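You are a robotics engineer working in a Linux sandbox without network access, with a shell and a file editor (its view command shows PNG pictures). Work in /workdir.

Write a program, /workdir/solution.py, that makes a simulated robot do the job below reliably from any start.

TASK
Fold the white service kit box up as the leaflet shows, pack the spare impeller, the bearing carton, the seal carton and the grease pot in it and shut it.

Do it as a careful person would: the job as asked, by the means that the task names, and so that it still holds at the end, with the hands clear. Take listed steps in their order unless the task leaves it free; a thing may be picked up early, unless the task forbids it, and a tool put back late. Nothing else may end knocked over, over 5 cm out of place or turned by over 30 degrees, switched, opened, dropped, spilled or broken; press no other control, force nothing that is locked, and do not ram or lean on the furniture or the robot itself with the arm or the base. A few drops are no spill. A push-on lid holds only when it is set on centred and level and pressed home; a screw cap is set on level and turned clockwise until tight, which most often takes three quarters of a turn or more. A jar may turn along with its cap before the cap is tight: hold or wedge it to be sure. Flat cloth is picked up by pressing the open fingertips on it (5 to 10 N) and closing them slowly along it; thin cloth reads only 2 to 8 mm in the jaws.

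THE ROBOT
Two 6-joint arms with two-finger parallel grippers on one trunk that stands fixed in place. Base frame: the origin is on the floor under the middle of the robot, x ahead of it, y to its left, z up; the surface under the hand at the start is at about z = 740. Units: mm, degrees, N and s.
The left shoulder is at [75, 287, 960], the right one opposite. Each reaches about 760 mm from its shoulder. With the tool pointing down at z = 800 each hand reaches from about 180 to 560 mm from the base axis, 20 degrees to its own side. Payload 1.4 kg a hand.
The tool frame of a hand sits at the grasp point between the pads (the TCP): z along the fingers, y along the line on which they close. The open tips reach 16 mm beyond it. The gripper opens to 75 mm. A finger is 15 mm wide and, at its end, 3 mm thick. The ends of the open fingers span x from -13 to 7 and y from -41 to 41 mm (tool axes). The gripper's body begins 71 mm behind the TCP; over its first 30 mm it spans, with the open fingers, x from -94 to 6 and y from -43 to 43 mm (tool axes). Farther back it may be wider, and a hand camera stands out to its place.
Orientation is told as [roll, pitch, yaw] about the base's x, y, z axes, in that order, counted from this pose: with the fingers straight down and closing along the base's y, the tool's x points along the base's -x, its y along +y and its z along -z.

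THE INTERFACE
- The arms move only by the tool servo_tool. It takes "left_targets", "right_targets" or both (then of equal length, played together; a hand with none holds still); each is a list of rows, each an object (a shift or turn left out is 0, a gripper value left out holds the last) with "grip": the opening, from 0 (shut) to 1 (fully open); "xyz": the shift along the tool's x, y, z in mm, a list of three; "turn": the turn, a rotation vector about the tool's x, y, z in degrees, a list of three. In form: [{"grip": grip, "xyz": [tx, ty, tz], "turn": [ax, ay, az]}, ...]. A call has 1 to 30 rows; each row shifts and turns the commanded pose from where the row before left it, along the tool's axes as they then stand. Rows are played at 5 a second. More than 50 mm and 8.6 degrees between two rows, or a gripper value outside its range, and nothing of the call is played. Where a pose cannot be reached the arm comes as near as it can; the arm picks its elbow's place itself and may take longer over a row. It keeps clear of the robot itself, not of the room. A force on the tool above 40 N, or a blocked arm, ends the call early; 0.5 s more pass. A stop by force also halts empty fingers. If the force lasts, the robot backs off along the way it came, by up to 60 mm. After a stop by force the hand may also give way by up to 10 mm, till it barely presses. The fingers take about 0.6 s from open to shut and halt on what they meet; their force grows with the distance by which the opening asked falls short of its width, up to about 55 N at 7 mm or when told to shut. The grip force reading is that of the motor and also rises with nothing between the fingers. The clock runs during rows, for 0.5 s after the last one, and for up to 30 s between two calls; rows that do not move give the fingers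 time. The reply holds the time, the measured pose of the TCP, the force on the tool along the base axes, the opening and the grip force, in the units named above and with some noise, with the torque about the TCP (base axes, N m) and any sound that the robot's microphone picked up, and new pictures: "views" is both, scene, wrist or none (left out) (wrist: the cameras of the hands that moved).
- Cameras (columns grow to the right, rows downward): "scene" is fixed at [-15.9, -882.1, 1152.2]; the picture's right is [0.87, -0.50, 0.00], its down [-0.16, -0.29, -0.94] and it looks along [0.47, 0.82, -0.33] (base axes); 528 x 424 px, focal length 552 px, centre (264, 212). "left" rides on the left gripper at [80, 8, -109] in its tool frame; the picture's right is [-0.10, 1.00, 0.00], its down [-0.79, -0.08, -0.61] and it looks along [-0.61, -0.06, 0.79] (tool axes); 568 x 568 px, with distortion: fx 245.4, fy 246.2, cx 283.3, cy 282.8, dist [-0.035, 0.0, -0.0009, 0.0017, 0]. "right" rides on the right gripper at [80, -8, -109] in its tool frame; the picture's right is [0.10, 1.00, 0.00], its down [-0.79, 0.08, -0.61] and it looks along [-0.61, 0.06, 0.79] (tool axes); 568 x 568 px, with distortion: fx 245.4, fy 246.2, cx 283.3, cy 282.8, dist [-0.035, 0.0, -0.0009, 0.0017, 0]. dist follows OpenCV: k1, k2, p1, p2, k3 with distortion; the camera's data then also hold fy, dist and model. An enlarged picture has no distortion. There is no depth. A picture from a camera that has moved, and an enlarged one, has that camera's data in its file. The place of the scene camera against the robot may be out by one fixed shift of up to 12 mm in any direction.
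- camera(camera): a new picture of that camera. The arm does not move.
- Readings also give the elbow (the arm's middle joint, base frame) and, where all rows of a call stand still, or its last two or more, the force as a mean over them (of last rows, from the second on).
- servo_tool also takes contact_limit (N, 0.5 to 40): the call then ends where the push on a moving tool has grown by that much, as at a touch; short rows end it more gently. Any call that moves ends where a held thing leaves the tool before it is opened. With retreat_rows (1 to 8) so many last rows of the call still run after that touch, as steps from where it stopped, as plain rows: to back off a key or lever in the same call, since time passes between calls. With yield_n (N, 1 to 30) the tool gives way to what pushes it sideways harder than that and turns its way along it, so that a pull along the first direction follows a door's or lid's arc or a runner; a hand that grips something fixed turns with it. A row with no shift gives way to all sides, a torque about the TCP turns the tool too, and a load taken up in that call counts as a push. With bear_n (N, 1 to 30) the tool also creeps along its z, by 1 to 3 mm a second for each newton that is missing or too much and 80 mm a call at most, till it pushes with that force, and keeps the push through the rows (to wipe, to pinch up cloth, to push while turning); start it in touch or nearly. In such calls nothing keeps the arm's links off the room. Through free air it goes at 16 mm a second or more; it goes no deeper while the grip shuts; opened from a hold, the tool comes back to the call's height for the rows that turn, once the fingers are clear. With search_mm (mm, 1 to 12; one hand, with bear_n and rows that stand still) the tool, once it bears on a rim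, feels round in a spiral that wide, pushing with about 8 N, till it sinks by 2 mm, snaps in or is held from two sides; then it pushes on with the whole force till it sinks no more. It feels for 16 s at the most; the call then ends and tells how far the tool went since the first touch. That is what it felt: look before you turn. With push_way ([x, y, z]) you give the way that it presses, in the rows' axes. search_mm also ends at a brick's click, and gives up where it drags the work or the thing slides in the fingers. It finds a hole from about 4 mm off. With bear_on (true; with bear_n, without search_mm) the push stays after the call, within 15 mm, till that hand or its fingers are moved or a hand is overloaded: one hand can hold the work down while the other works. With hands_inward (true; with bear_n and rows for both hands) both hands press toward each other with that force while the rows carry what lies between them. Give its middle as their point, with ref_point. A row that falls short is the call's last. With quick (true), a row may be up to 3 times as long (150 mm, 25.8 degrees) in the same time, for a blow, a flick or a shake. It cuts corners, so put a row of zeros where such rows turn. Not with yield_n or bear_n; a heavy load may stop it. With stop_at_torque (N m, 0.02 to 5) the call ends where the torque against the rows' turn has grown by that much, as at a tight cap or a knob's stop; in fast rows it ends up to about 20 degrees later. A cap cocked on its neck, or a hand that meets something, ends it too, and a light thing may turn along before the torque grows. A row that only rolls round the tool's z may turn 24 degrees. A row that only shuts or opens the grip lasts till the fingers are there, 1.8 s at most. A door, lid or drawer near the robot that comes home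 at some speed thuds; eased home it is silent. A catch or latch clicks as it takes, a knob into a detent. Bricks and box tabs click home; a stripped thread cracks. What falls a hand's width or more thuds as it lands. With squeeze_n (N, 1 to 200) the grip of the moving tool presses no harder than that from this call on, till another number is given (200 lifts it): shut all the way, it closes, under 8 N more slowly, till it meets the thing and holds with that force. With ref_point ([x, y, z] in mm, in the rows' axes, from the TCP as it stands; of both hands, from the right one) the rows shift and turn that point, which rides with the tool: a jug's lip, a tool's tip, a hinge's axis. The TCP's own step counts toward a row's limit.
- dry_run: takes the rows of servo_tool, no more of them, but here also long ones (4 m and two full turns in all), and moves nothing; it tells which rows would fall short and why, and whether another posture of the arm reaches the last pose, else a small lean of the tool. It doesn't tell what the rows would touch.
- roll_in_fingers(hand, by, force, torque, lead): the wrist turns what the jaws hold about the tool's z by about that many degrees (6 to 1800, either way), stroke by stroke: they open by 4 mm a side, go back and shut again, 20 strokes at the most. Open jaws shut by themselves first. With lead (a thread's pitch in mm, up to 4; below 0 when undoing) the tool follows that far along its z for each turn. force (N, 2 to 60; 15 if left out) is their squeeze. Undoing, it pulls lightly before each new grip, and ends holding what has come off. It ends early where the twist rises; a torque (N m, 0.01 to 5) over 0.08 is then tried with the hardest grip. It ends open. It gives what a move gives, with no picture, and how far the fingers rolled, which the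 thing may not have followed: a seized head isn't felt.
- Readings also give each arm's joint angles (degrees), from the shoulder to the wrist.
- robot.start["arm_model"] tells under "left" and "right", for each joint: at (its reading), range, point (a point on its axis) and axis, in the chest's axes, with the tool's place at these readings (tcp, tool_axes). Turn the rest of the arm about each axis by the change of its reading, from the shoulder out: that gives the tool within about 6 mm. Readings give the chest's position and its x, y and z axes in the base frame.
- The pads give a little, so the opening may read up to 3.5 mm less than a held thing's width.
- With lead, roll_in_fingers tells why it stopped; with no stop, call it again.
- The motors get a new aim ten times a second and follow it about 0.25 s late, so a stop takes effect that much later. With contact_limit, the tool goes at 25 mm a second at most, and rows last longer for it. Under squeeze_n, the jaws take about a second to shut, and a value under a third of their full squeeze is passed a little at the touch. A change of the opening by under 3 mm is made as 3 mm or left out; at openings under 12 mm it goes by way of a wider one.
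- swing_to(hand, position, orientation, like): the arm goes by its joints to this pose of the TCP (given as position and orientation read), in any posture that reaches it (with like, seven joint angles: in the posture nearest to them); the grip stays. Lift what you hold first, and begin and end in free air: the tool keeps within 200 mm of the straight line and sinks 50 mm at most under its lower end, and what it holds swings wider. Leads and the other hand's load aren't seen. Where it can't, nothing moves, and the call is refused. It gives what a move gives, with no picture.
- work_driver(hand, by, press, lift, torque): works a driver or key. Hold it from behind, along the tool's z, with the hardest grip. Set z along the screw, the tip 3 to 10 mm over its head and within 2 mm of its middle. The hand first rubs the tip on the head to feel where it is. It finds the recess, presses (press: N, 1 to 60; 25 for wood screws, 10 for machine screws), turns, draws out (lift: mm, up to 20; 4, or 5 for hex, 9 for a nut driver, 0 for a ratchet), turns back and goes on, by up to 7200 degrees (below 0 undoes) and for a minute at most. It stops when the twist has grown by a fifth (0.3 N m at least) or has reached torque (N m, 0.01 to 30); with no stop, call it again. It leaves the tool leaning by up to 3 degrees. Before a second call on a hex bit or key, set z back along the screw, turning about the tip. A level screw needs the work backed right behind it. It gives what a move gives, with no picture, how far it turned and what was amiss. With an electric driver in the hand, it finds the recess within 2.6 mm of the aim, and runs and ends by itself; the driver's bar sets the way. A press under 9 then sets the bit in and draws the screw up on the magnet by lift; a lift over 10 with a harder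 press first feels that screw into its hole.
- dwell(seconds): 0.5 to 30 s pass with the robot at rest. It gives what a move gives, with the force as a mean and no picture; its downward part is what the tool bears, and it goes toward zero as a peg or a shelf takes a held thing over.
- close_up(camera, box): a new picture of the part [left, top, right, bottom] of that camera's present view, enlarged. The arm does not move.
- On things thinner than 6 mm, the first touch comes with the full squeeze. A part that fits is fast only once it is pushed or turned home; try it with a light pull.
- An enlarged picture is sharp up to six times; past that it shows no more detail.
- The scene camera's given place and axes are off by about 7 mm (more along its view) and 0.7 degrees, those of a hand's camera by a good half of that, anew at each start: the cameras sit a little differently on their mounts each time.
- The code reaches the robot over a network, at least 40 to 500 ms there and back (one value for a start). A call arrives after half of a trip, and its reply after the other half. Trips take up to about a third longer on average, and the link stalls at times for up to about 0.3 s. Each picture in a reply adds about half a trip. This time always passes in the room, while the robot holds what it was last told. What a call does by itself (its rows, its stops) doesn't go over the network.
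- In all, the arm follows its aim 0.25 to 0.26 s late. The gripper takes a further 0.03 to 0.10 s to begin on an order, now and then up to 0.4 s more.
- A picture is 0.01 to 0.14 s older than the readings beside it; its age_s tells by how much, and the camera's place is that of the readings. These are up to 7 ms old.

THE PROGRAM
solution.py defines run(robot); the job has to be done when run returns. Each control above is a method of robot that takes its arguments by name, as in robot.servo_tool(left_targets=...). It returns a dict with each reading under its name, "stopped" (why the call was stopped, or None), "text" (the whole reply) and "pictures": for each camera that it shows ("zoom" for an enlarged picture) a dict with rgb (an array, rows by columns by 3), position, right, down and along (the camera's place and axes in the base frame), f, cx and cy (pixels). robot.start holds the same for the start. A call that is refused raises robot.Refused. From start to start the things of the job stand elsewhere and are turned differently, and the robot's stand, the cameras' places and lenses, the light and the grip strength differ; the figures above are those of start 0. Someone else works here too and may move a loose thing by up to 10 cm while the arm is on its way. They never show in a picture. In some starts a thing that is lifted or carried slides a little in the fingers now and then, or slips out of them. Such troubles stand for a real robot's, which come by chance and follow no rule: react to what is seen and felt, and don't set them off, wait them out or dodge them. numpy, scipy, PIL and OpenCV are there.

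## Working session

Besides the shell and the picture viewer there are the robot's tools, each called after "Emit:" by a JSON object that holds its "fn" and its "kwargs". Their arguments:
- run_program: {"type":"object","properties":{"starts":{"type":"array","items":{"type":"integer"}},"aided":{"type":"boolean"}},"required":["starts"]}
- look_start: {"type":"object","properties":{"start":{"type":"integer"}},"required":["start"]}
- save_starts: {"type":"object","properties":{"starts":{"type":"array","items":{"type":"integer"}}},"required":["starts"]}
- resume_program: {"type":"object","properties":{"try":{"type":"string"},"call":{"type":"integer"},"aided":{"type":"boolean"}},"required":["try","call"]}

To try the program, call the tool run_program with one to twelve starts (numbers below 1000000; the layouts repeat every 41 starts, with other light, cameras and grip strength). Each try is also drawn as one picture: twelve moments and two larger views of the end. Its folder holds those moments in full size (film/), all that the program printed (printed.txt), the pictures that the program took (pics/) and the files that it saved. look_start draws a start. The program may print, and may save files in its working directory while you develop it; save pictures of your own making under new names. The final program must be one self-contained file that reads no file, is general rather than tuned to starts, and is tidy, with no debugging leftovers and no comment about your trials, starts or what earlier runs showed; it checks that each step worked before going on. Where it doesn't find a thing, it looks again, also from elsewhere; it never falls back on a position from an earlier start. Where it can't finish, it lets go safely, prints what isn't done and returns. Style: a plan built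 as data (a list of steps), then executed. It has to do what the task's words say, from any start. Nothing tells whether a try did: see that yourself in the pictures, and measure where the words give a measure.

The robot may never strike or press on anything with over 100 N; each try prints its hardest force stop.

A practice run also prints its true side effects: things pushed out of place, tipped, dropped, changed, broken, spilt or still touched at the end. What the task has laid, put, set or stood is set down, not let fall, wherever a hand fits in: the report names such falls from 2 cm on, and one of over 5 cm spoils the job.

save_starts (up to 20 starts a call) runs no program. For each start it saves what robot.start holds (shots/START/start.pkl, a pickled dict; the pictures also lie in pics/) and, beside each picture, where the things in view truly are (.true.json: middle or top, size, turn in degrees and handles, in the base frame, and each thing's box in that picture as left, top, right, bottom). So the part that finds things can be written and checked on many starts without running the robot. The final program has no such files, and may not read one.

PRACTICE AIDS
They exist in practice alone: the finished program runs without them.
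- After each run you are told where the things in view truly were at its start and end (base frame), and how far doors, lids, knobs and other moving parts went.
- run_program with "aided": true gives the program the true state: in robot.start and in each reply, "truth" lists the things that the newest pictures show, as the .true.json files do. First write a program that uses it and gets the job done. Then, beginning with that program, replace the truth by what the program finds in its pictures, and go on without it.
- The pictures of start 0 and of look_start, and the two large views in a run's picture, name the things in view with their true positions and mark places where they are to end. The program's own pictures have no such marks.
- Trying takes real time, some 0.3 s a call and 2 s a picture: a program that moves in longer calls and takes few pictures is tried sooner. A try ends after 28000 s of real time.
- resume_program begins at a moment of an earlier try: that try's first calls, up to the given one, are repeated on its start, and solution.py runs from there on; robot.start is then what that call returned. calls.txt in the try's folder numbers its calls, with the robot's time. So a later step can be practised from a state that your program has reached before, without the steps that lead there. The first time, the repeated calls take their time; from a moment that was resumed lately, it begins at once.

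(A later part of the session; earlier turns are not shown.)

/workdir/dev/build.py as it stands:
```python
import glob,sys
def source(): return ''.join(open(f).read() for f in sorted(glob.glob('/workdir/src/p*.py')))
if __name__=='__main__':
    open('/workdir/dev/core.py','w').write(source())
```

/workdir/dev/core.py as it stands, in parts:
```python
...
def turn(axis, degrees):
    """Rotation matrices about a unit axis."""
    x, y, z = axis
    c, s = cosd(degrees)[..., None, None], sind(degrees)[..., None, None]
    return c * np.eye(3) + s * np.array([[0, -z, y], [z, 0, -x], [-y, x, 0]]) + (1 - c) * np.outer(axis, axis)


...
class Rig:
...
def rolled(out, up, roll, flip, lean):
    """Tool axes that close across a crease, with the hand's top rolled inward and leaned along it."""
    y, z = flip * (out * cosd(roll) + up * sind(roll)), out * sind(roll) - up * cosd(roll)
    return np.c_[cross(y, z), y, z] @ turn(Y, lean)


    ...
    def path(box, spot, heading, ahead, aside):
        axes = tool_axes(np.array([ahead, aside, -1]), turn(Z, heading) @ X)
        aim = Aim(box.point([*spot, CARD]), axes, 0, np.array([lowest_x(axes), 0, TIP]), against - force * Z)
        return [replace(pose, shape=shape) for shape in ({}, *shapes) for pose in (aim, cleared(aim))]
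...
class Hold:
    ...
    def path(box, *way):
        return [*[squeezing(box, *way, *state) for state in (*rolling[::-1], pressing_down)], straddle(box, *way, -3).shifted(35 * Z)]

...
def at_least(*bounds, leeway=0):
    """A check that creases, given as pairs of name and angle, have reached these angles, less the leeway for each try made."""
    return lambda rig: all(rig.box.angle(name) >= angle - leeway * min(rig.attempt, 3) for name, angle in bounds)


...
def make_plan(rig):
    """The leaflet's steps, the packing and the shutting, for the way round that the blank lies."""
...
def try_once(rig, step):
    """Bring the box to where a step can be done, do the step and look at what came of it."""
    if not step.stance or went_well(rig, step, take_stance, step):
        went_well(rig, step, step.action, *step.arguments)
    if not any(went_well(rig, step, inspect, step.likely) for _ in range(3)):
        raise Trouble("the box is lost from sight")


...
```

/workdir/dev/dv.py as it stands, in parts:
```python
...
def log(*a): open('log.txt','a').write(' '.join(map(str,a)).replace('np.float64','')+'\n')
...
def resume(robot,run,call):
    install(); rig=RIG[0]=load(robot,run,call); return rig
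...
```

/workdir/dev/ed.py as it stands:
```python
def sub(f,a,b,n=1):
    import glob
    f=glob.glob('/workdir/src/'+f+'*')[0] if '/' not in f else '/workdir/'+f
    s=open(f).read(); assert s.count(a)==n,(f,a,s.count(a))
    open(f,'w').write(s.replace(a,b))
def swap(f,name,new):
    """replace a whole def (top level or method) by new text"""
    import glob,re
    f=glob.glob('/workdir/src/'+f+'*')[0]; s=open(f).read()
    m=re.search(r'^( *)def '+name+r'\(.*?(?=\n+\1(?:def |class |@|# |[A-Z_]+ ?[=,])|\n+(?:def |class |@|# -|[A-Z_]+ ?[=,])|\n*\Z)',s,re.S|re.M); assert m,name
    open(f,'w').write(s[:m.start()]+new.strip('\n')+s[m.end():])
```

```bash
cd /workdir; bash dev/seg 099_start60 369 490 130 | grep -v "^[0-9]*tr \|^[0-9]*la \|^[0-9]*__" | awk 'NR<26 || /SEEN|pair/' ; for s in 71 45 54 57 63 84 85 86 88 89 90; do sed -n '/STEP.*lift the front/,/STEP.*roll/p' runs/099_start$s/log.txt | grep "pair\|SEEN" | cut -c1-75 | tr '\n' ' '; echo; done; grep -B4 -A3 "ODD" runs/099_start85/log.txt | cut -c1-190 | head -20
```

```text
SEEN 369 t779 s0.81 RBE=91 RS=84 @393,31,-179 d1,-3,-0
STEP 369 lift the front wall
  pair ('left', ((18.1), 1, -12), (((0.0), (43.3)), 315, -0.2, 0.4))
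377ra l@-17,-200,8 e1,0,-2 F1,0,-1 w75/0
378ra l@-17,-200,-0 e1,0,-2 F1,-1,-6 w75/0
379ra l@-17,-194,-0 e1,-1,-2 F-3,4,-2 w75/0
380ra l@-16,-195,-0 e2,-2,-2 F-3,6,-1 w75/0
381ra l@-17,-194,12 e1,-2,5 F0,6,1 w75/0 IW=2 WT=2 FW=5
382ra l@-17,-192,21 e1,-1,3 F0,7,1 w75/0 IW=5 WT=6 FW=7
383ra l@-17,-189,32 e1,1,4 F0,7,0 w75/0 IW=8 WT=9 FW=10
384ra l@-17,-185,40 e1,1,1 F0,8,0 w75/0 IW=10 WT=11 FW=12
385ra l@-15,-158,47 e3,25,1 r4,0,-0 F1,-1,2 w75/0 FW=1 WT=-1 IW=-1
386ra l@-22,-144,53 e-4,35,-1 r7,1,0 F1,0,1 w75/0
387ra l@-18,-201,101 e1,-1,-0 F-1,0,2 w75/0
SEEN 392 t825 s0.80 FW=1 IW=-1 WT=-1 @393,31,-179 d1,-4,-0
  pair ('left', ((18.1), 1, -12), (((0.0), (43.3)), 315, -0.2, 0.4))
400ra l@-17,-200,7 e1,0,-3 F0,-1,-1 w75/0
401ra l@-19,-200,-0 e-1,0,-2 F1,-1,-6 w75/0
402ra l@-18,-195,0 e0,-2,-1 F-4,2,-1 w75/0
403ra l@-18,-196,-0 e1,-3,-2 F-4,8,-2 w75/0
404ra l@-18,-195,12 e0,-2,6 F0,7,-0 w75/0 IW=2 WT=3 FW=4
405ra l@-18,-192,25 e0,-1,5 F0,8,0 w75/1 IW=6 WT=7 FW=8
406ra l@-18,-188,35 e0,1,4 F-1,8,0 w75/0 IW=9 WT=10 FW=10
407ra l@-18,-184,43 e0,1,2 F0,7,0 w75/0 IW=11 WT=12 FW=13
408ra l@-15,-147,50 e3,34,-0 r6,0,-0 F0,0,1 w75/0 FW=1 WT=-1 IW=-1
SEEN 414 t870 s0.81 FW=1 IW=-1 WT=-1 @393,30,-179 d1,-4,-1
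  pair ('left', ((18.1), 1, -12), (((0.0), (43.3)), 315, -0.2, 0.4))
SEEN 437 t916 s0.81 FW=1 IW=-1 WT=-1 @393,30,-179 d1,-4,-1
  pair ('left', ((18.1), 1, -12), (((0.0), (43.3)), 315, -0.2, 0.4))
SEEN 459 t961 s0.80 FW=0 IW=0 WT=0 @393,29,-179 d1,-3,-1
  pair ('left', ((18.1), 1, -12), (((0.0), (43.3)), 315, -0.2, 0.4))
SEEN 486 t1012 s0.82 FW=14 IW=0 WT=-0 @393,29,-179 d1,-3,-1
  pair ('left', (10, -15, 1, -20), ((20, 50), 135, -0.2, 0.4))
  pair ('right', ((18.1), -1, 12), (((-29.9), (43.3)), 180, 0.1, -0.4)) SEEN 353 t768 s0.80 FW=4 IW=-1 WT=-2 @398,-23,-1 d-13,0,1   pair ('right', ((18.1), -1, 12), (((-29.9), (43.3)), 180, 0.1, -0.4)) SEEN 379 t817 s0.78 FW=14 IW=0 WT=-0/3 @398,-22,-1 d-13,0,1 
  pair ('right', ((-18.1), -1, 12), (((0.0), (43.3)), 45, -0.2, -0.4)) SEEN 335 t827 s0.77 FW=16 IW=-0 WT=-0 @398,-28,0 d-14,1,0 
  pair ('left', ((-18.1), 1, -12), (((29.9), (43.3)), 135, -0.2, 0.4)) SEEN 296 t665 s0.83 FW=16 IW=0 WT=-0 @386,22,-177 d-10,2,0 
  pair ('left', ((-18.1), 1, -12), (((29.9), (43.3)), 180, 0.1, 0.4)) SEEN 338 t782 s0.82 FW=13 IW=-1 WT=-1 @389,26,180 d-2,1,-0 
  pair ('left', ((-18.1), 1, -12), (((29.9), (43.3)), 315, -0.2, 0.4)) SEEN 380 t756 s0.64 FW=15 IW=0 LS=87/82 WT=-0 @387,29,-180 d-8,-3,-1 
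  pair ('right', ((18.1), -1, 12), (((-29.9), (43.3)), 45, -0.2, -0.4)) SEEN 313 t716 s0.84 FW=17 IW=0 WT=0 @395,-24,0 d-11,0,-0 
  pair ('left', ((-18.1), 1, -12), (((29.9), (43.3)), 180, 0.1, 0.4)) SEEN 361 t800 s0.80 FW=16 IW=0 WT=-0/3 @383,22,179 d3,2,-0 
  pair ('right', ((18.1), -1, 12), (((-29.9), (43.3)), 180, 0.1, -0.4)) SEEN 413 t988 s0.81 FW=17 IW=0 WT=-0 @400,-24,0 d-14,1,0 
  pair ('left', ((-18.1), 1, -12), (((29.9), (43.3)), 315, -0.2, 0.4)) SEEN 341 t765 s0.78 FW=14 IW=-0 WT=-0 @388,32,-180 d-5,-8,-1 
  pair ('left', ((-18.1), 1, -12), (((29.9), (43.3)), 315, -0.2, 0.4)) SEEN 326 t681 s0.80 FW=14 IW=0 WT=-0 @394,28,-178 d-9,1,-0 
  pair ('left', ((-18.1), 1, -12), (((29.9), (43.3)), 315, -0.2, 0.4)) SEEN 337 t751 s0.79 FW=13 IW=-0/2 WT=-0 @381,23,-180 d3,1,0 
ITEM 76 grea r off6 @430,-544,740 d6,4 y14 tilt0
  pair ('left', ((50, -50), 180, -0.2, -0.4), ((-50, 220), 270, 0.1, 0.4))
77 travel l@50,-47,40 e0,3,-3 r0,0,-0 F-3,-2,-1 w0/35
78 travel r@-45,217,43 e5,-3,0 r0,0,1 F0,2,0 w0/40
ODD 81 stopped in row 4 (right hand): the force on the tool passed its limit at 40 N (the readings are from after the stop); the commanded pose is now the measured one []
81 drag l@68,35,4 e0,0,0 r0,0,0 F-1,-1,-1 w0/35 r@-160,212,5 e0,0,0 r0,0,0 F1,0,-0 w0/0 box426,48,742,154,0
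SAYS 81 lift the right side: stopped in row 4 (right hand): the force on the tool passed its limit at 40 N (the readings are from after the stop); the commanded pose is now the measured one
82 let_go l@68,34,3 e0,-2,-0 r0,0,0 F-1,-1,-5 w0/35 r@-159,212,5 e0,0,0 r0,0,0 F0,1,-2 w0/0
```

```bash
cd /workdir; cat > /tmp/e7.py <<'E'
import sys; sys.path.insert(0,'/workdir/dev')
from ed import sub
sub('p4','''        axes = rolled(out, up, 0.2 * a - 5, flip, 0) @ turn(Z, skew)
''','''        scoop = (0, 15, 8)[rig.attempt % 3] * np.interp(a, (0, 10, 28, 50), (0, 1, 1, 0))       # tilts the pad under the edge
        axes = rolled(out, up, 0.2 * a - 5 - scoop, flip, 0) @ turn(Z, skew)
''')
sub('p6','''at_least(("front wall", 8))),''','''at_least(("front wall", 8)), tries=12),''')
E
python3 /tmp/e7.py; python3 dev/build.py; cat > solution.py <<'E'
import sys; sys.path.insert(0,'/workdir/dev')
from dv import *
def run(robot):
    rig=resume(robot,'099_start60',369); plan=make_plan(rig)
    for rig.attempt in (1,2):
        if not plan[8].done(rig): try_once(rig,plan[8])
    if plan[8].done(rig): rig.attempt=0; log('STEP roll'); try_once(rig,plan[9])
E
```

```text
(no output)
```

Emit:
{"fn": "resume_program", "kwargs": {"try": "099_start60", "call": 369, "aided": true}}

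```text
start 60: the program ran to its end; ended at 874 s after 45 calls; force stops 0; side effects: none; picture: runs/102_start60/film.png
truly, at the start (base frame, mm): white service kit box middle [507.0, 74.0, 741.0], turned -171.0 degrees; spare impeller middle [546.0, 373.0, 749.0], turned -80.0 degrees; white service kit box inside top [507.0, 73.0, 743.0], turned -171.0 degrees; bearing carton middle [683.0, 306.0, 748.0], turned 131.0 degrees; seal carton middle [603.0, -396.0, 749.0], turned 13.0 degrees; grease pot middle [607.0, -314.0, 749.0], turned 91.0 degrees; white service kit box right front ear middle [369.0, 166.0, 741.0], turned to -0.0 degrees (shut 90.0, open 0.0); white service kit box right side middle [387.0, 55.0, 741.0], turned to 0.0 degrees (shut 90.0, open 0.0); white service kit box wall top middle [485.0, 214.0, 741.0], turned to -0.0 degrees (shut 90.0, open 0.0); white service kit box front wall middle [490.0, 185.0, 741.0], turned to -0.0 degrees (shut 90.0, open 0.0); white service kit box inner wall middle [481.0, 242.0, 741.0], turned to -0.0 degrees (shut 90.0, open 0.0); white service kit box right back ear middle [404.0, -55.0, 741.0], turned to 0.0 degrees (shut 90.0, open 0.0); white service kit box right lid wing middle [432.0, -163.0, 741.0], turned to 0.0 degrees (shut 90.0, open 0.0); white service kit box back wall middle [525.0, -37.0, 741.0], turned to -0.0 degrees (shut 90.0, open 0.0); white service kit box left front ear middle [610.0, 204.0, 741.0], turned to -0.0 degrees (shut 90.0, open 0.0); white service kit box lid middle [541.0, -142.0, 741.0], turned to 0.0 degrees (shut 90.0, open 0.0)
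truly, at the end (base frame, mm): white service kit box middle [393.0, 30.0, 741.0], turned -179.0 degrees; spare impeller middle [546.0, 373.0, 749.0], turned -80.0 degrees; white service kit box inside top [394.0, 28.0, 743.0], turned -179.0 degrees; bearing carton middle [404.0, 442.0, 748.0], turned 61.0 degrees; seal carton middle [603.0, -396.0, 749.0], turned 13.0 degrees; white service kit box lid flap middle [401.0, -292.0, 742.0], turned to 0.2 degrees (shut 90.0, open 0.0); white service kit box right lid wing middle [287.0, -195.0, 742.0], turned to 0.1 degrees (shut 90.0, open 0.0); white service kit box inner wall middle [390.0, 200.0, 742.0], turned to -0.8 degrees (shut 90.0, open 0.0); white service kit box lid middle [398.0, -189.0, 742.0], turned to -0.1 degrees (shut 90.0, open 0.0); white service kit box right front ear middle [322.0, 111.0, 770.0], turned to 90.4 degrees (shut 90.0, open 0.0); white service kit box wall top middle [390.0, 171.0, 742.0], turned to -1.1 degrees (shut 90.0, open 0.0); white service kit box front wall middle [391.0, 142.0, 742.0], turned to 1.0 degrees (shut 90.0, open 0.0); white service kit box right back ear middle [325.0, -54.0, 770.0], turned to 90.7 degrees (shut 90.0, open 0.0); white service kit box left front ear middle [461.0, 115.0, 770.0], turned to 89.6 degrees (shut 90.0, open 0.0); white service kit box left lid wing middle [510.0, -190.0, 742.0], turned to 1.2 degrees (shut 90.0, open 0.0); white service kit box back wall middle [396.0, -82.0, 742.0], turned to 0.1 degrees (shut 90.0, open 0.0)
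truly, parts that move: white service kit box right front ear turns from 90 (shut) to 0 (open) degrees: -0 at the start, -14.1 to 154.7 on the way, 90.4 at the end; white service kit box right side turns from 90 (shut) to 0 (open) degrees: 0 at the start, -0.1 to 141.4 on the way, 84.2 at the end; white service kit box wall top turns from 90 (shut) to 0 (open) degrees: -0 at the start, -1.1 to 12.3 on the way, -1.1 at the end; white service kit box front wall turns from 90 (shut) to 0 (open) degrees: -0 at the start, -0.1 to 13.8 on the way, 1 at the end; white service kit box inner wall turns from 90 (shut) to 0 (open) degrees: -0 at the start, -0.8 to 11.3 on the way, -0.8 at the end; white service kit box right back ear turns from 90 (shut) to 0 (open) degrees: 0 at the start, -14.1 to 155 on the way, 90.7 at the end; white service kit box right lid wing turns from 90 (shut) to 0 (open) degrees: 0 at the start, 0 to 0.2 on the way, 0.1 at the end; white service kit box back wall turns from 90 (shut) to 0 (open) degrees: -0 at the start, -1.5 to 3.3 on the way, 0.1 at the end
```

```bash
cd /workdir; d=$(ls -d runs/* | tail -1); echo $d; grep -v " travel \| land " $d/log.txt | sed 's/ r-\?[0-9]*,-\?[0-9]*,-\?[0-9]* F/ F/g' | cut -c1-130 | head -90
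```

```text
runs/102_start60
  pair ('left', ((18.1), 1, -12), (((0.0), (43.3)), 315, -0.2, 0.4))
377 raise_edg l@-16,-200,8 e2,0,-1 F1,0,-1 w75/0
378 raise_edg l@-17,-200,-0 e1,0,-2 F1,0,-6 w75/0
379 raise_edg l@-16,-194,-0 e2,-1,-2 F-3,3,-1 w75/0
380 raise_edg l@-17,-195,-0 e2,-2,-2 F-2,7,-2 w75/0
381 raise_edg l@-17,-194,11 e2,-1,5 F0,7,1 w75/0 IW=2 WT=2 FW=4
382 raise_edg l@-16,-193,18 e2,-2,-0 F1,7,1 w75/0 IW=4 WT=5 FW=6
383 raise_edg l@-17,-191,27 e1,0,2 F2,7,1 w75/0 IW=7 WT=8 FW=8
384 raise_edg l@-17,-188,34 e1,0,0 F0,7,1 w75/1 IW=8 WT=9 FW=11
385 raise_edg l@-17,-183,44 e1,3,3 F-1,7,0 w75/0 IW=11 WT=12 FW=14
386 raise_edg l@-13,-151,54 e5,30,4 F-1,1,0 w75/0 FW=1 WT=-1 IW=-1
387 raise_edg l@-18,-197,101 e0,3,-0 F0,0,1 w75/0
388 __exit__ r@-10,58,82 e-4,-5,4 F-1,0,1 w0/45
SEEN 392 t829 s0.80 FW=1 IW=-1/1 WT=-1 @393,30,-179 d1,-3,-1
  pair ('left', ((18.1), 1, -12), (((0.0), (43.3)), 315, -0.2, 0.4))
400 raise_edg l@-17,-200,6 e1,0,-4 F0,0,0 w75/0
401 raise_edg l@-18,-199,0 e0,0,-2 F1,0,-6 w75/0
402 raise_edg l@-18,-195,0 e0,-2,-2 F-2,3,-3 w75/0
403 raise_edg l@-18,-196,-0 e0,-3,-2 F-2,7,-0 w75/0
404 raise_edg l@-18,-194,12 e0,-2,5 F0,7,2 w75/0 IW=2 WT=3 FW=4
405 raise_edg l@-18,-192,24 e0,-1,4 F2,7,0 w75/0 IW=6 WT=6 FW=7
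406 raise_edg l@-18,-189,33 e1,0,2 F-1,7,0 w75/0 IW=8 WT=9 FW=10
407 raise_edg l@-18,-184,43 e0,2,3 F0,9,-1 w75/0 IW=11 WT=12 FW=13
408 raise_edg l@-15,-154,52 e4,28,3 F-1,0,1 w75/0 FW=1 WT=-1 IW=-1
409 raise_edg l@-17,-200,100 e1,0,-1 F-1,0,1 w75/0
410 __exit__ r@-13,62,82 e-5,-2,3 F0,0,-0 w0/44
SEEN 414 t874 s0.80 FW=1 IW=-1/1 WT=-1 @393,30,-179 d1,-4,-1
```

```bash
cd /workdir; for s in 88 71; do sed -n '/STEP.*lift the front/,/STEP.*roll/p' runs/099_start$s/log.txt | grep "raise_edg" | sed 's/ raise_edg//; s/ r-\?[0-9]*,-\?[0-9]*,-\?[0-9]* F/ F/g' | cut -c1-100 | head -14; echo; done;  sed -n '/^SEEN 459/,/STEP.*roll/p' runs/099_start60/log.txt | grep "raise_edg" | sed 's/ raise_edg//; s/ r-\?[0-9]*,-\?[0-9]*,-\?[0-9]* F/ F/g' | cut -c1-100; for r in 091 089 087 090; do for d in runs/${r}_start*; do [ -f $d/log.txt ] && sed -n '/STEP.*lift the front/,/STEP.*roll/p' $d/log.txt | grep -c pair; done; done 2>/dev/null | tr '\n' ' '; uptime
```

```text
323 l@22,-201,9 e4,-1,-0 F1,0,-0 w75/0
324 l@21,-200,0 e3,-1,-1 F1,0,-5 w75/0
325 l@21,-194,1 e2,-1,-1 F-3,3,-1 w75/0
326 l@21,-195,0 e3,-2,-1 F-2,7,-2 w75/0
327 l@20,-194,12 e2,-1,5 F-1,7,2 w75/0 IW=2 WT=2 FW=4
328 l@20,-192,24 e2,0,6 F0,8,0 w75/0 IW=5 WT=6 FW=8
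329 l@20,-188,35 e2,1,4 F0,7,1 w75/0 IW=9 WT=10 FW=10
330 l@20,-184,44 e2,2,3 F0,7,-0 w75/0 IW=11 WT=12 FW=14
331 l@20,-179,52 e2,2,2 F-1,7,-0 w75/0 FW=17
332 l@20,-174,60 e2,2,2 F0,7,0 w75/1 FW=22
333 l@20,-167,68 e2,4,3 F-1,5,-0 w75/0 FW=28
334 l@21,-161,76 e2,4,2 F-1,4,-1 w75/1 FW=34
335 l@20,-153,82 e2,5,1 F-3,5,-2 w75/0 FW=39
336 l@16,-201,103 e-3,-1,2 F2,-1,1 w75/0 IW=-0 WT=-0 FW=14

335 r@-22,-201,12 e-4,-1,2 F0,1,-1 w75/0
336 r@-20,-200,1 e-2,0,-1 F0,0,-5 w75/0
337 r@-20,-194,1 e-2,-1,-1 F3,3,-1 w75/0
338 r@-20,-195,1 e-2,-2,-1 F3,8,-0 w75/0
339 r@-20,-194,13 e-1,-1,6 F1,6,1 w75/0 IW=2 WT=2 FW=4
340 r@-20,-192,23 e-2,0,4 F1,8,1 w75/0 IW=5 WT=6 FW=7
341 r@-20,-188,33 e-1,1,4 F1,8,0 w75/0 IW=8 WT=9 FW=10
342 r@-19,-185,41 e-1,1,2 F0,7,0 w75/0 IW=10 WT=11 FW=12
343 r@-19,-181,49 e-1,2,2 F0,8,-0 w75/0 IW=12 WT=13 FW=15
344 r@-20,-177,55 e-2,2,1 F0,7,0 w75/0 FW=18
345 r@-20,-172,62 e-2,3,2 F0,7,-0 w75/0 FW=22
346 r@-19,-144,68 e0,26,1 F-1,0,1 w75/0 FW=4 WT=-2 IW=-1
347 r@-11,-134,73 e7,32,1 F0,1,0 w75/0
348 r@-19,-198,103 e-1,1,2 F-3,0,-0 w75/0

467 l@-14,-200,8 e4,0,-1 F0,0,-1 w75/0
468 l@-16,-200,-1 e2,0,-1 F1,0,-6 w75/0
469 l@-16,-194,-1 e2,-1,-2 F-4,2,-1 w75/0
470 l@-16,-195,-1 e2,-2,-2 F-3,7,-2 w75/1
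471 l@-16,-194,10 e2,-1,4 F-1,7,2 w75/0 IW=2 WT=2 FW=4
472 l@-16,-192,19 e2,0,3 F0,7,1 w75/0 IW=5 WT=5 FW=7
473 l@-16,-189,29 e2,1,2 F0,8,1 w75/0 IW=8 WT=8 FW=9
474 l@-16,-185,39 e2,2,3 F0,8,1 w75/0 IW=10 WT=11 FW=12
475 l@-16,-181,45 e2,3,0 F0,6,0 w75/0 IW=12 WT=13 FW=15
476 l@-16,-175,55 e2,5,3 F0,6,0 w75/0 FW=21
477 l@-17,-169,64 e2,6,3 F0,5,-0 w75/0 FW=27
478 l@-17,-164,70 e2,4,-0 F-1,5,-1 w75/0 FW=31
479 l@-17,-157,76 e1,6,1 F-3,5,-1 w75/0 FW=36
480 l@-16,-151,81 e2,5,-0 F-2,6,-2 w75/0 FW=40
481 l@-18,-200,102 e0,0,1 F2,0,-0 w75/0 IW=0 WT=-0 FW=14
1 1 1 3 1 1 1 1 1 2 1 2 0 1 2 1 2 1 1 1 1 2 1 1 2 1 2 1 2 1 1 1 1 1 1 1 1  01:02:34 up 20:05,  0 users,  load average: 0.02, 0.02, 0.04
```

```bash
cd /workdir; cat > /tmp/e8.py <<'E'
import sys; sys.path.insert(0,'/workdir/dev')
from ed import sub
sub('p4','''        scoop = (0, 15, 8)[rig.attempt % 3] * np.interp(a, (0, 10, 28, 50), (0, 1, 1, 0))       # tilts the pad under the edge
        axes = rolled(out, up, 0.2 * a - 5 - scoop, flip, 0) @ turn(Z, skew)
''','''        lean = (5, 0, 9, -4)[rig.attempt % 4] * np.sign(flip * skew)       # the pad's corner that meets the edge comes lowest
        axes = rolled(out, up, 0.2 * a - 5, flip, 0) @ turn(Z, skew) @ turn(Y, lean)
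''')
E
python3 /tmp/e8.py; python3 dev/build.py; cat > solution.py <<'E'
import sys; sys.path.insert(0,'/workdir/dev')
from dv import *
def run(robot):
    rig=resume(robot,'099_start60',369); plan=make_plan(rig)
    for rig.attempt in (0,3):
        if not plan[8].done(rig): try_once(rig,plan[8])
    if plan[8].done(rig): rig.attempt=0; log('STEP roll'); try_once(rig,plan[9])
E
```

```text
(no output)
```

Emit:
{"fn": "resume_program", "kwargs": {"try": "099_start60", "call": 369, "aided": true}}

```text
start 60: the program ran to its end; ended at 906 s after 67 calls; force stops 0; side effects: none; picture: runs/103_start60/film.png
truly, at the start (base frame, mm): white service kit box middle [507.0, 74.0, 741.0], turned -171.0 degrees; spare impeller middle [546.0, 373.0, 749.0], turned -80.0 degrees; white service kit box inside top [507.0, 73.0, 743.0], turned -171.0 degrees; bearing carton middle [683.0, 306.0, 748.0], turned 131.0 degrees; seal carton middle [603.0, -396.0, 749.0], turned 13.0 degrees; grease pot middle [607.0, -314.0, 749.0], turned 91.0 degrees; white service kit box right front ear middle [369.0, 166.0, 741.0], turned to -0.0 degrees (shut 90.0, open 0.0); white service kit box right side middle [387.0, 55.0, 741.0], turned to 0.0 degrees (shut 90.0, open 0.0); white service kit box wall top middle [485.0, 214.0, 741.0], turned to -0.0 degrees (shut 90.0, open 0.0); white service kit box front wall middle [490.0, 185.0, 741.0], turned to -0.0 degrees (shut 90.0, open 0.0); white service kit box inner wall middle [481.0, 242.0, 741.0], turned to -0.0 degrees (shut 90.0, open 0.0); white service kit box right back ear middle [404.0, -55.0, 741.0], turned to 0.0 degrees (shut 90.0, open 0.0); white service kit box right lid wing middle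 [432.0, -163.0, 741.0], turned to 0.0 degrees (shut 90.0, open 0.0); white service kit box back wall middle [525.0, -37.0, 741.0], turned to -0.0 degrees (shut 90.0, open 0.0); white service kit box left front ear middle [610.0, 204.0, 741.0], turned to -0.0 degrees (shut 90.0, open 0.0); white service kit box lid middle [541.0, -142.0, 741.0], turned to 0.0 degrees (shut 90.0, open 0.0)
truly, at the end (base frame, mm): white service kit box middle [394.0, 30.0, 741.0], turned -179.0 degrees; spare impeller middle [546.0, 373.0, 749.0], turned -80.0 degrees; white service kit box inside top [394.0, 28.0, 743.0], turned -179.0 degrees; bearing carton middle [404.0, 442.0, 748.0], turned 61.0 degrees; seal carton middle [603.0, -396.0, 749.0], turned 13.0 degrees; white service kit box lid flap middle [400.0, -292.0, 742.0], turned to 0.2 degrees (shut 90.0, open 0.0); white service kit box right lid wing middle [286.0, -195.0, 742.0], turned to 0.1 degrees (shut 90.0, open 0.0); white service kit box lid middle [398.0, -189.0, 742.0], turned to -0.1 degrees (shut 90.0, open 0.0); white service kit box wall top middle [392.0, 113.0, 793.0], turned to 85.4 degrees (shut 90.0, open 0.0); white service kit box right front ear middle [324.0, 112.0, 768.0], turned to 89.6 degrees (shut 90.0, open 0.0); white service kit box front wall middle [392.0, 117.0, 767.0], turned to 89.4 degrees (shut 90.0, open 0.0); white service kit box inner wall middle [392.0, 109.0, 768.0], turned to 93.8 degrees (shut 90.0, open 0.0); white service kit box right back ear middle [327.0, -55.0, 767.0], turned to 90.7 degrees (shut 90.0, open 0.0); white service kit box left front ear middle [459.0, 115.0, 768.0], turned to 89.6 degrees (shut 90.0, open 0.0); white service kit box back wall middle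 [396.0, -83.0, 742.0], turned to 0.1 degrees (shut 90.0, open 0.0); white service kit box left lid wing middle [510.0, -190.0, 742.0], turned to 1.1 degrees (shut 90.0, open 0.0)
truly, parts that move: white service kit box right front ear turns from 90 (shut) to 0 (open) degrees: -0 at the start, -0 to 105.3 on the way, 89.6 at the end; white service kit box right side turns from 90 (shut) to 0 (open) degrees: 0 at the start, 0 to 90.7 on the way, 89 at the end; white service kit box wall top turns from 90 (shut) to 0 (open) degrees: -0 at the start, -0.2 to 97.5 on the way, 85.4 at the end; white service kit box front wall turns from 90 (shut) to 0 (open) degrees: -0 at the start, -0 to 91.7 on the way, 89.4 at the end; white service kit box inner wall turns from 90 (shut) to 0 (open) degrees: -0 at the start, -0 to 112.4 on the way, 93.8 at the end; white service kit box right back ear turns from 90 (shut) to 0 (open) degrees: 0 at the start, 0 to 90.7 on the way, 90.7 at the end; white service kit box right lid wing turns from 90 (shut) to 0 (open) degrees: 0 at the start, 0 to 0.1 on the way, 0.1 at the end; white service kit box back wall turns from 90 (shut) to 0 (open) degrees: -0 at the start, -0 to 0.2 on the way, 0.1 at the end
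```

```bash
cd /workdir; d=$(ls -d runs/* | tail -1); echo $d; grep -v " travel \| land " $d/log.txt | sed 's/ r-\?[0-9]*,-\?[0-9]*,-\?[0-9]* F/ F/g' | cut -c1-130 | head -90
```

```text
runs/103_start60
  pair ('left', ((18.1), 1, -12), (((0.0), (43.3)), 315, -0.2, 0.4))
377 raise_edg l@-17,-200,9 e1,0,-1 F0,0,-0 w75/0
378 raise_edg l@-15,-200,0 e3,0,-1 F1,0,-7 w75/0
379 raise_edg l@-15,-194,0 e3,-1,-1 F-3,4,-1 w75/0
380 raise_edg l@-15,-195,0 e3,-2,-1 F-3,7,-0 w75/0
381 raise_edg l@-16,-194,12 e2,-1,5 F-1,6,2 w75/0 IW=2 WT=2 FW=4
382 raise_edg l@-15,-193,19 e3,-1,1 F-1,8,1 w75/0 IW=4 WT=5 FW=6
383 raise_edg l@-16,-190,28 e3,0,3 F-1,8,1 w75/0 IW=7 WT=8 FW=9
384 raise_edg l@-15,-187,36 e3,1,2 F0,8,0 w75/1 IW=9 WT=10 FW=11
385 raise_edg l@-16,-182,44 e3,2,2 F0,7,0 w75/0 IW=11 WT=12 FW=14
386 raise_edg l@-16,-179,50 e3,2,-0 F-1,8,-0 w75/1 FW=16
387 raise_edg l@-16,-176,56 e2,2,-0 F0,6,0 w75/0 FW=20
388 raise_edg l@-16,-171,63 e3,4,2 F-2,6,-0 w75/0 FW=25
389 raise_edg l@-16,-166,68 e3,3,-0 F-1,7,-1 w75/0 FW=28
390 raise_edg l@-16,-161,74 e2,4,1 F-3,5,-1 w75/0 FW=33
391 raise_edg l@-16,-156,79 e2,3,-0 F-3,5,-2 w75/0 FW=36
392 raise_edg l@-16,-150,83 e2,4,-1 F-3,6,-2 w75/0 FW=40
393 raise_edg l@-19,-198,101 e0,1,0 F3,-2,-0 w75/0 IW=0 WT=-0 FW=14
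394 __exit__ r@-11,59,83 e-4,-5,5 F-1,0,1 w0/45
SEEN 398 t836 s0.81 FW=14 IW=0 WT=-0 @393,30,-179 d1,-4,-1
STEP roll
  pair ('left', (10, -15, 1, -20), ((20, 50), 135, -0.2, 0.4))
406 roll_fron l@19,-204,19 e4,0,-2 F1,0,-1 w58/0
407 roll_fron l@17,-205,9 e2,0,1 F-1,0,-6 w58/0
408 roll_fron l@14,-195,9 e-1,-2,0 F1,0,-1 w58/0
409 roll_fron l@14,-186,31 e-1,-1,1 F0,4,-0 w58/0 IW=2 WT=2 FW=25
410 roll_fron l@15,-171,53 e0,0,2 F0,3,0 w58/0 IW=5 WT=6 FW=36
411 roll_fron l@15,-152,71 e0,2,3 F0,3,1 w58/0 IW=7 WT=8 FW=48
412 roll_fron l@14,-130,83 e-1,5,3 F-1,1,0 w58/0 FW=62
413 roll_fron l@14,-105,91 e-1,8,3 F-1,3,-1 w58/0 FW=76
414 roll_fron l@15,-81,93 e0,7,-1 F-1,3,-0 w58/0 FW=90
415 roll_fron l@15,-73,91 e0,5,-5 F-2,5,0 w58/0 IW=10 WT=13 RFE=100 LFE=101
416 roll_fron l@14,-66,88 e-1,1,-3 F-2,6,-2 w58/0 IW=13 WT=20 FW=92 RFE=105 LFE=106
417 roll_fron l@15,-56,81 e0,1,-3 F-1,4,-4 w58/0 WT=36
418 roll_fron l@14,-49,71 e-1,1,-3 F-1,3,-4 w58/0 WT=52
419 roll_fron l@14,-47,61 e-1,1,-0 F2,-1,-4 w55/0 WT=63 IW=16 RFE=99 LFE=99
420 roll_fron l@15,-54,73 e0,-1,1 F0,1,-0 w55/0 IW=9 WT=52 FW=90 RFE=94 LFE=94
421 roll_fron l@17,-55,59 e2,-2,-3 F1,-1,-6 w55/0 WT=70 IW=13 FW=88
422 roll_fron l@17,-54,49 e2,-1,-5 F0,-1,-7 w55/0 WT=86 RS=89 LS=89
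423 roll_fron l@16,-55,41 e1,-4,-5 F1,0,-7 w55/0 WT=98 IW=15 RFE=92 LFE=92 RS=91 LS=90
424 roll_fron l@13,-91,12 e-2,-4,3 F-1,3,-6 w30/3 IW=60 RFE=91
425 roll_fron l@13,-89,12 e-2,-1,1 F0,0,-3 w9/38 IW=111 FW=90 WT=69 LFE=90 RS=89
426 roll_fron l@13,-87,11 e-2,1,-0 F3,-7,-1 w10/46 WT=68
427 roll_fron l@12,-91,10 e-3,-3,-1 F-1,5,-6 w13/11 IW=102 WT=79 LS=89
SOUND 428 ['heard: click, click']
428 roll_fron l@13,-90,9 e-2,-2,-2 F0,3,-18 w14/14
429 roll_fron l@17,-82,66 e2,1,-0 F-2,0,-1 w0/44 IW=100
430 roll_fron l@17,-82,53 e2,1,-1 F-1,-1,-23 w0/45 WT=85 IW=94
431 roll_fron l@29,-84,91 e1,0,-0 F1,0,2 w0/45
432 __exit__ r@12,66,80 e-1,0,1 F1,1,1 w0/45
SEEN 436 t906 s0.80 FW=89 IW=94/90 LS=89 RFE=90/94 RS=89 WT=85 @394,30,-179 d0,-3,-1
```

```bash
cd /workdir; python3 dev/build.py; cp dev/core.py solution.py; cp solution.py dev/sol_104.py; cp -r src dev/src_104; python3 -m pyflakes solution.py 2>&1 | head; diff dev/sol_094.py solution.py; timeout 200 python3 dev/fake.py '[9]' 2>&1 | tail -25 | cut -c1-150
```

```text
python3.13: No module named pyflakes
270a271
>     underside: str = None       # its colour from below, if that is another
277c278,279
<     def settle(self, place, box):
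---
>     def settle(self, place, box, look=None):
>         self.colour, self.underside = (look or self).colour, (look or self).underside
284a287,290
>     def looks(self):
>         """The ways in which it may show: as it did and, once it has gone missing, turned over."""
>         return [self] + [replace(self, colour=self.underside, underside=self.colour)] * bool(self.missed and self.underside)
> 
304c310
<        Item("seal carton", "orange", 42, 19, True), Item("grease pot", "red", 45, 18, False, foot=13)]
---
>        Item("seal carton", "orange", 42, 19, True), Item("grease pot", "red", 45, 18, False, 13, "tin")]
476c482,483
<     "red": lambda red, blue, light: (red > 0.5) & (blue > -0.4)}
---
>     "red": lambda red, blue, light: (red > 0.5) & (blue > -0.4),
>     "tin": lambda red, blue, light: (abs(red - 0.15) < 0.11) & (abs(blue + 0.15) < 0.11) & (light > -1.1)}
619c626
<     """Where the views agree on a patch of the item's colour and size on table or card, or None."""
---
>     """How well the views agree on a patch of the item's colour and size on table or card, and where; 0 if nowhere."""
628c635,636
<         scores += patch * cv2.filter2D(table + card, -1, ring) - 0.5 * cv2.filter2D(table, -1, disc)
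---
>         ground = 0.55 * table if item.colour == "tin" else table + card
>         scores += patch * cv2.filter2D(ground, -1, ring) - 0.5 * cv2.filter2D(table, -1, disc)
633a642,643
>     if item.colour == "tin":        # it looks like card, so it is only told on bare table
>         scores *= box.distances(points).min(0) > 25
636c646
<     return points[scores.argmax()] * [1, 1, 0] + TABLE * Z if len(points) else None
---
>     return (scores.max(), points[scores.argmax()] * [1, 1, 0] + TABLE * Z) if len(points) else (0, None)
1245a1256,1264
>         def detour(attempt):
>             lift, scatter = (30, 70, 120, 180)[attempt % 4], min(attempt // 4, 6) * np.array([4, 2, 2, 4, 4, 6])
>             return [start] + [raised(q + random.normal(size=6) * scatter, lift) for q in (start, goal)] + [goal]
> 
>         def exposure(path):
>             """How long and how far a carried thing could fall."""
>             p = chain(hand, np.concatenate([np.linspace(a, b, 8) for a, b in zip(path, path[1:])]))[0]
>             return norm(np.diff(p, axis=0)) @ (p[1:, 2] - TABLE * (p[1:, 0] > self.bench.edge + 20))
> 
1249,1251c1268,1269
<         for attempt in range(150):
<             lift, scatter = (30, 70, 120, 180)[attempt % 4], min(attempt // 4, 6) * np.array([4, 2, 2, 4, 4, 6])
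<             path = [start] + [raised(q + random.normal(size=6) * scatter, lift) for q in (start, goal)] + [goal]
---
>         paths = map(detour, range(300 if hand in self.held else 150))
>         for path in sorted(paths, key=exposure) if hand in self.held else paths:
1273c1291
<         self.go(hand, *aims[:-1], aims[-1].toward(aim, 1), step=45, swing=8, rest=1)
---
>         self.go(hand, *aims[:-1], aims[-1].toward(aim, 1), step=20 if hand in self.held else 45, swing=8, rest=1)
1530c1548,1549
<         axes = rolled(out, up, 0.2 * a - 5, flip, 0) @ turn(Z, skew)
---
>         lean = (5, 0, 9, -4)[rig.attempt % 4] * np.sign(flip * skew)       # the pad's corner that meets the edge comes lowest
>         axes = rolled(out, up, 0.2 * a - 5, flip, 0) @ turn(Z, skew) @ turn(Y, lean)
1611a1631,1633
>         for _ in range(3):      # the last degrees, against the ears, go by force
>             lack = np.clip(13 + rig.felt(hand) @ (Z + 0.4 * out), 0, 3)
>             rig.go(hand, replace(rig.aim[hand], force=rig.aim[hand].force - lack * Z), rest=1)
1848,1850c1870,1875
<         down = [straddle(box, *way, v, z, 56, inner=True, force=pull * out - 7 * Z)     # leaning out, the wall top clears the ears
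<                 for v, z, pull in ((-56, 69, 2), (-57, 59, 2), (-56, 49, 1.5), (-52, 43, 0))]
<         return [beside.shifted(40 * Z), beside, *rising, *over, *down]
---
>         return [beside.shifted(40 * Z), beside, *rising, *over, straddle(box, *way, -48, 61, 56, inner=True, force=-7 * Z)]
> 
>     def creasing(box, way, pull):
>         """Let the wall spring out from between the sides, then press the wall top down over the ears."""
>         return [straddle(box, *way, v - 2 * pull, z, 56, inner=True, force=share * (pull * box.way(-Y) - 7 * Z))
>                 for v, z, share in ((-51, 72, 0.2), (-51, 62, 0.85), (-51, 54, 1), (-49, 46, 1))]
1866d1890
<         begun = sum(box.angle(name) for name in names) > 125
1868a1893
>     begun = sum(rig.box.angle(name) for name in names) > 125
1875a1901,1905
>         for pull in () if begun else (1, 2, 0.5):
>             for aim in creasing(box, way, pull):
>                 rig.go(hand, aim, step=5, persist=3)
>             if rig.where(hand)[2] < TABLE + 54:
>                 break
2054,2056c2084,2086
<             place = find_item(views, item, rig.bench, rig.box)
<             if place is not None:
<                 item.settle(place + Z * CARD * (rig.box.distances(place[None] + CARD * Z).min() < 2), rig.box)
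---
>             score, place, look = max(((*find_item(views, look, rig.bench, rig.box), look) for look in item.looks()), key=lambda found: found[0])
>             if score:
>                 item.settle(place + Z * CARD * (rig.box.distances(place[None] + CARD * Z).min() < 2), rig.box, look)
2104c2134,2137
<     seen = fit_item(view, item)
---
>     looks = item.looks() + [replace(look, on_edge=True) for look in item.looks() if item.missed]
>     seen = next(filter(None, (fit_item(view, look) for look in looks)), None)
>     if seen is not None and seen.on_edge:
>         return item.settle(topple(rig, seen), rig.box)
2106,2107d2138
<         if item.missed and (standing := fit_item(view, replace(item, on_edge=True))):
<             return item.settle(topple(rig, standing), rig.box)
2112c2143
<     item.settle(seen.place, rig.box)
---
>     item.settle(seen.place, rig.box, seen)
2118c2149
<     """Ease an item that stands on its edge over onto its face; returns where it comes to lie."""
---
>     """Ease an item that stands on its edge over onto its face, with a rising push lest it slide; returns where it comes to lie."""
2124c2155
<         return [top.shifted(way * by + height * Z) for by, height in ((-35, 40), (-35, 0), (item.height, 0), (item.height, 40))]
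---
>         return [top.shifted(way * by + height * Z) for by, height in ((-35, 40), (-35, -14), (item.height, 7), (item.height, 40))]
2310c2341
<              {"front wall": 22, "wall top": 2, "inner wall": 2}, at_least(("front wall", 8))),
---
>              {"front wall": 22, "wall top": 2, "inner wall": 2}, at_least(("front wall", 8)), tries=12),
== 9 e164 L572,100,-4 @279,80,161 |0 s:gre d408,30,174 |1 d382,35,165 |2 c364,30,187 |3 c352,30,187 |4 s:sea c385,25,180 |15 c382,20,184 sim1455 cpu92
```

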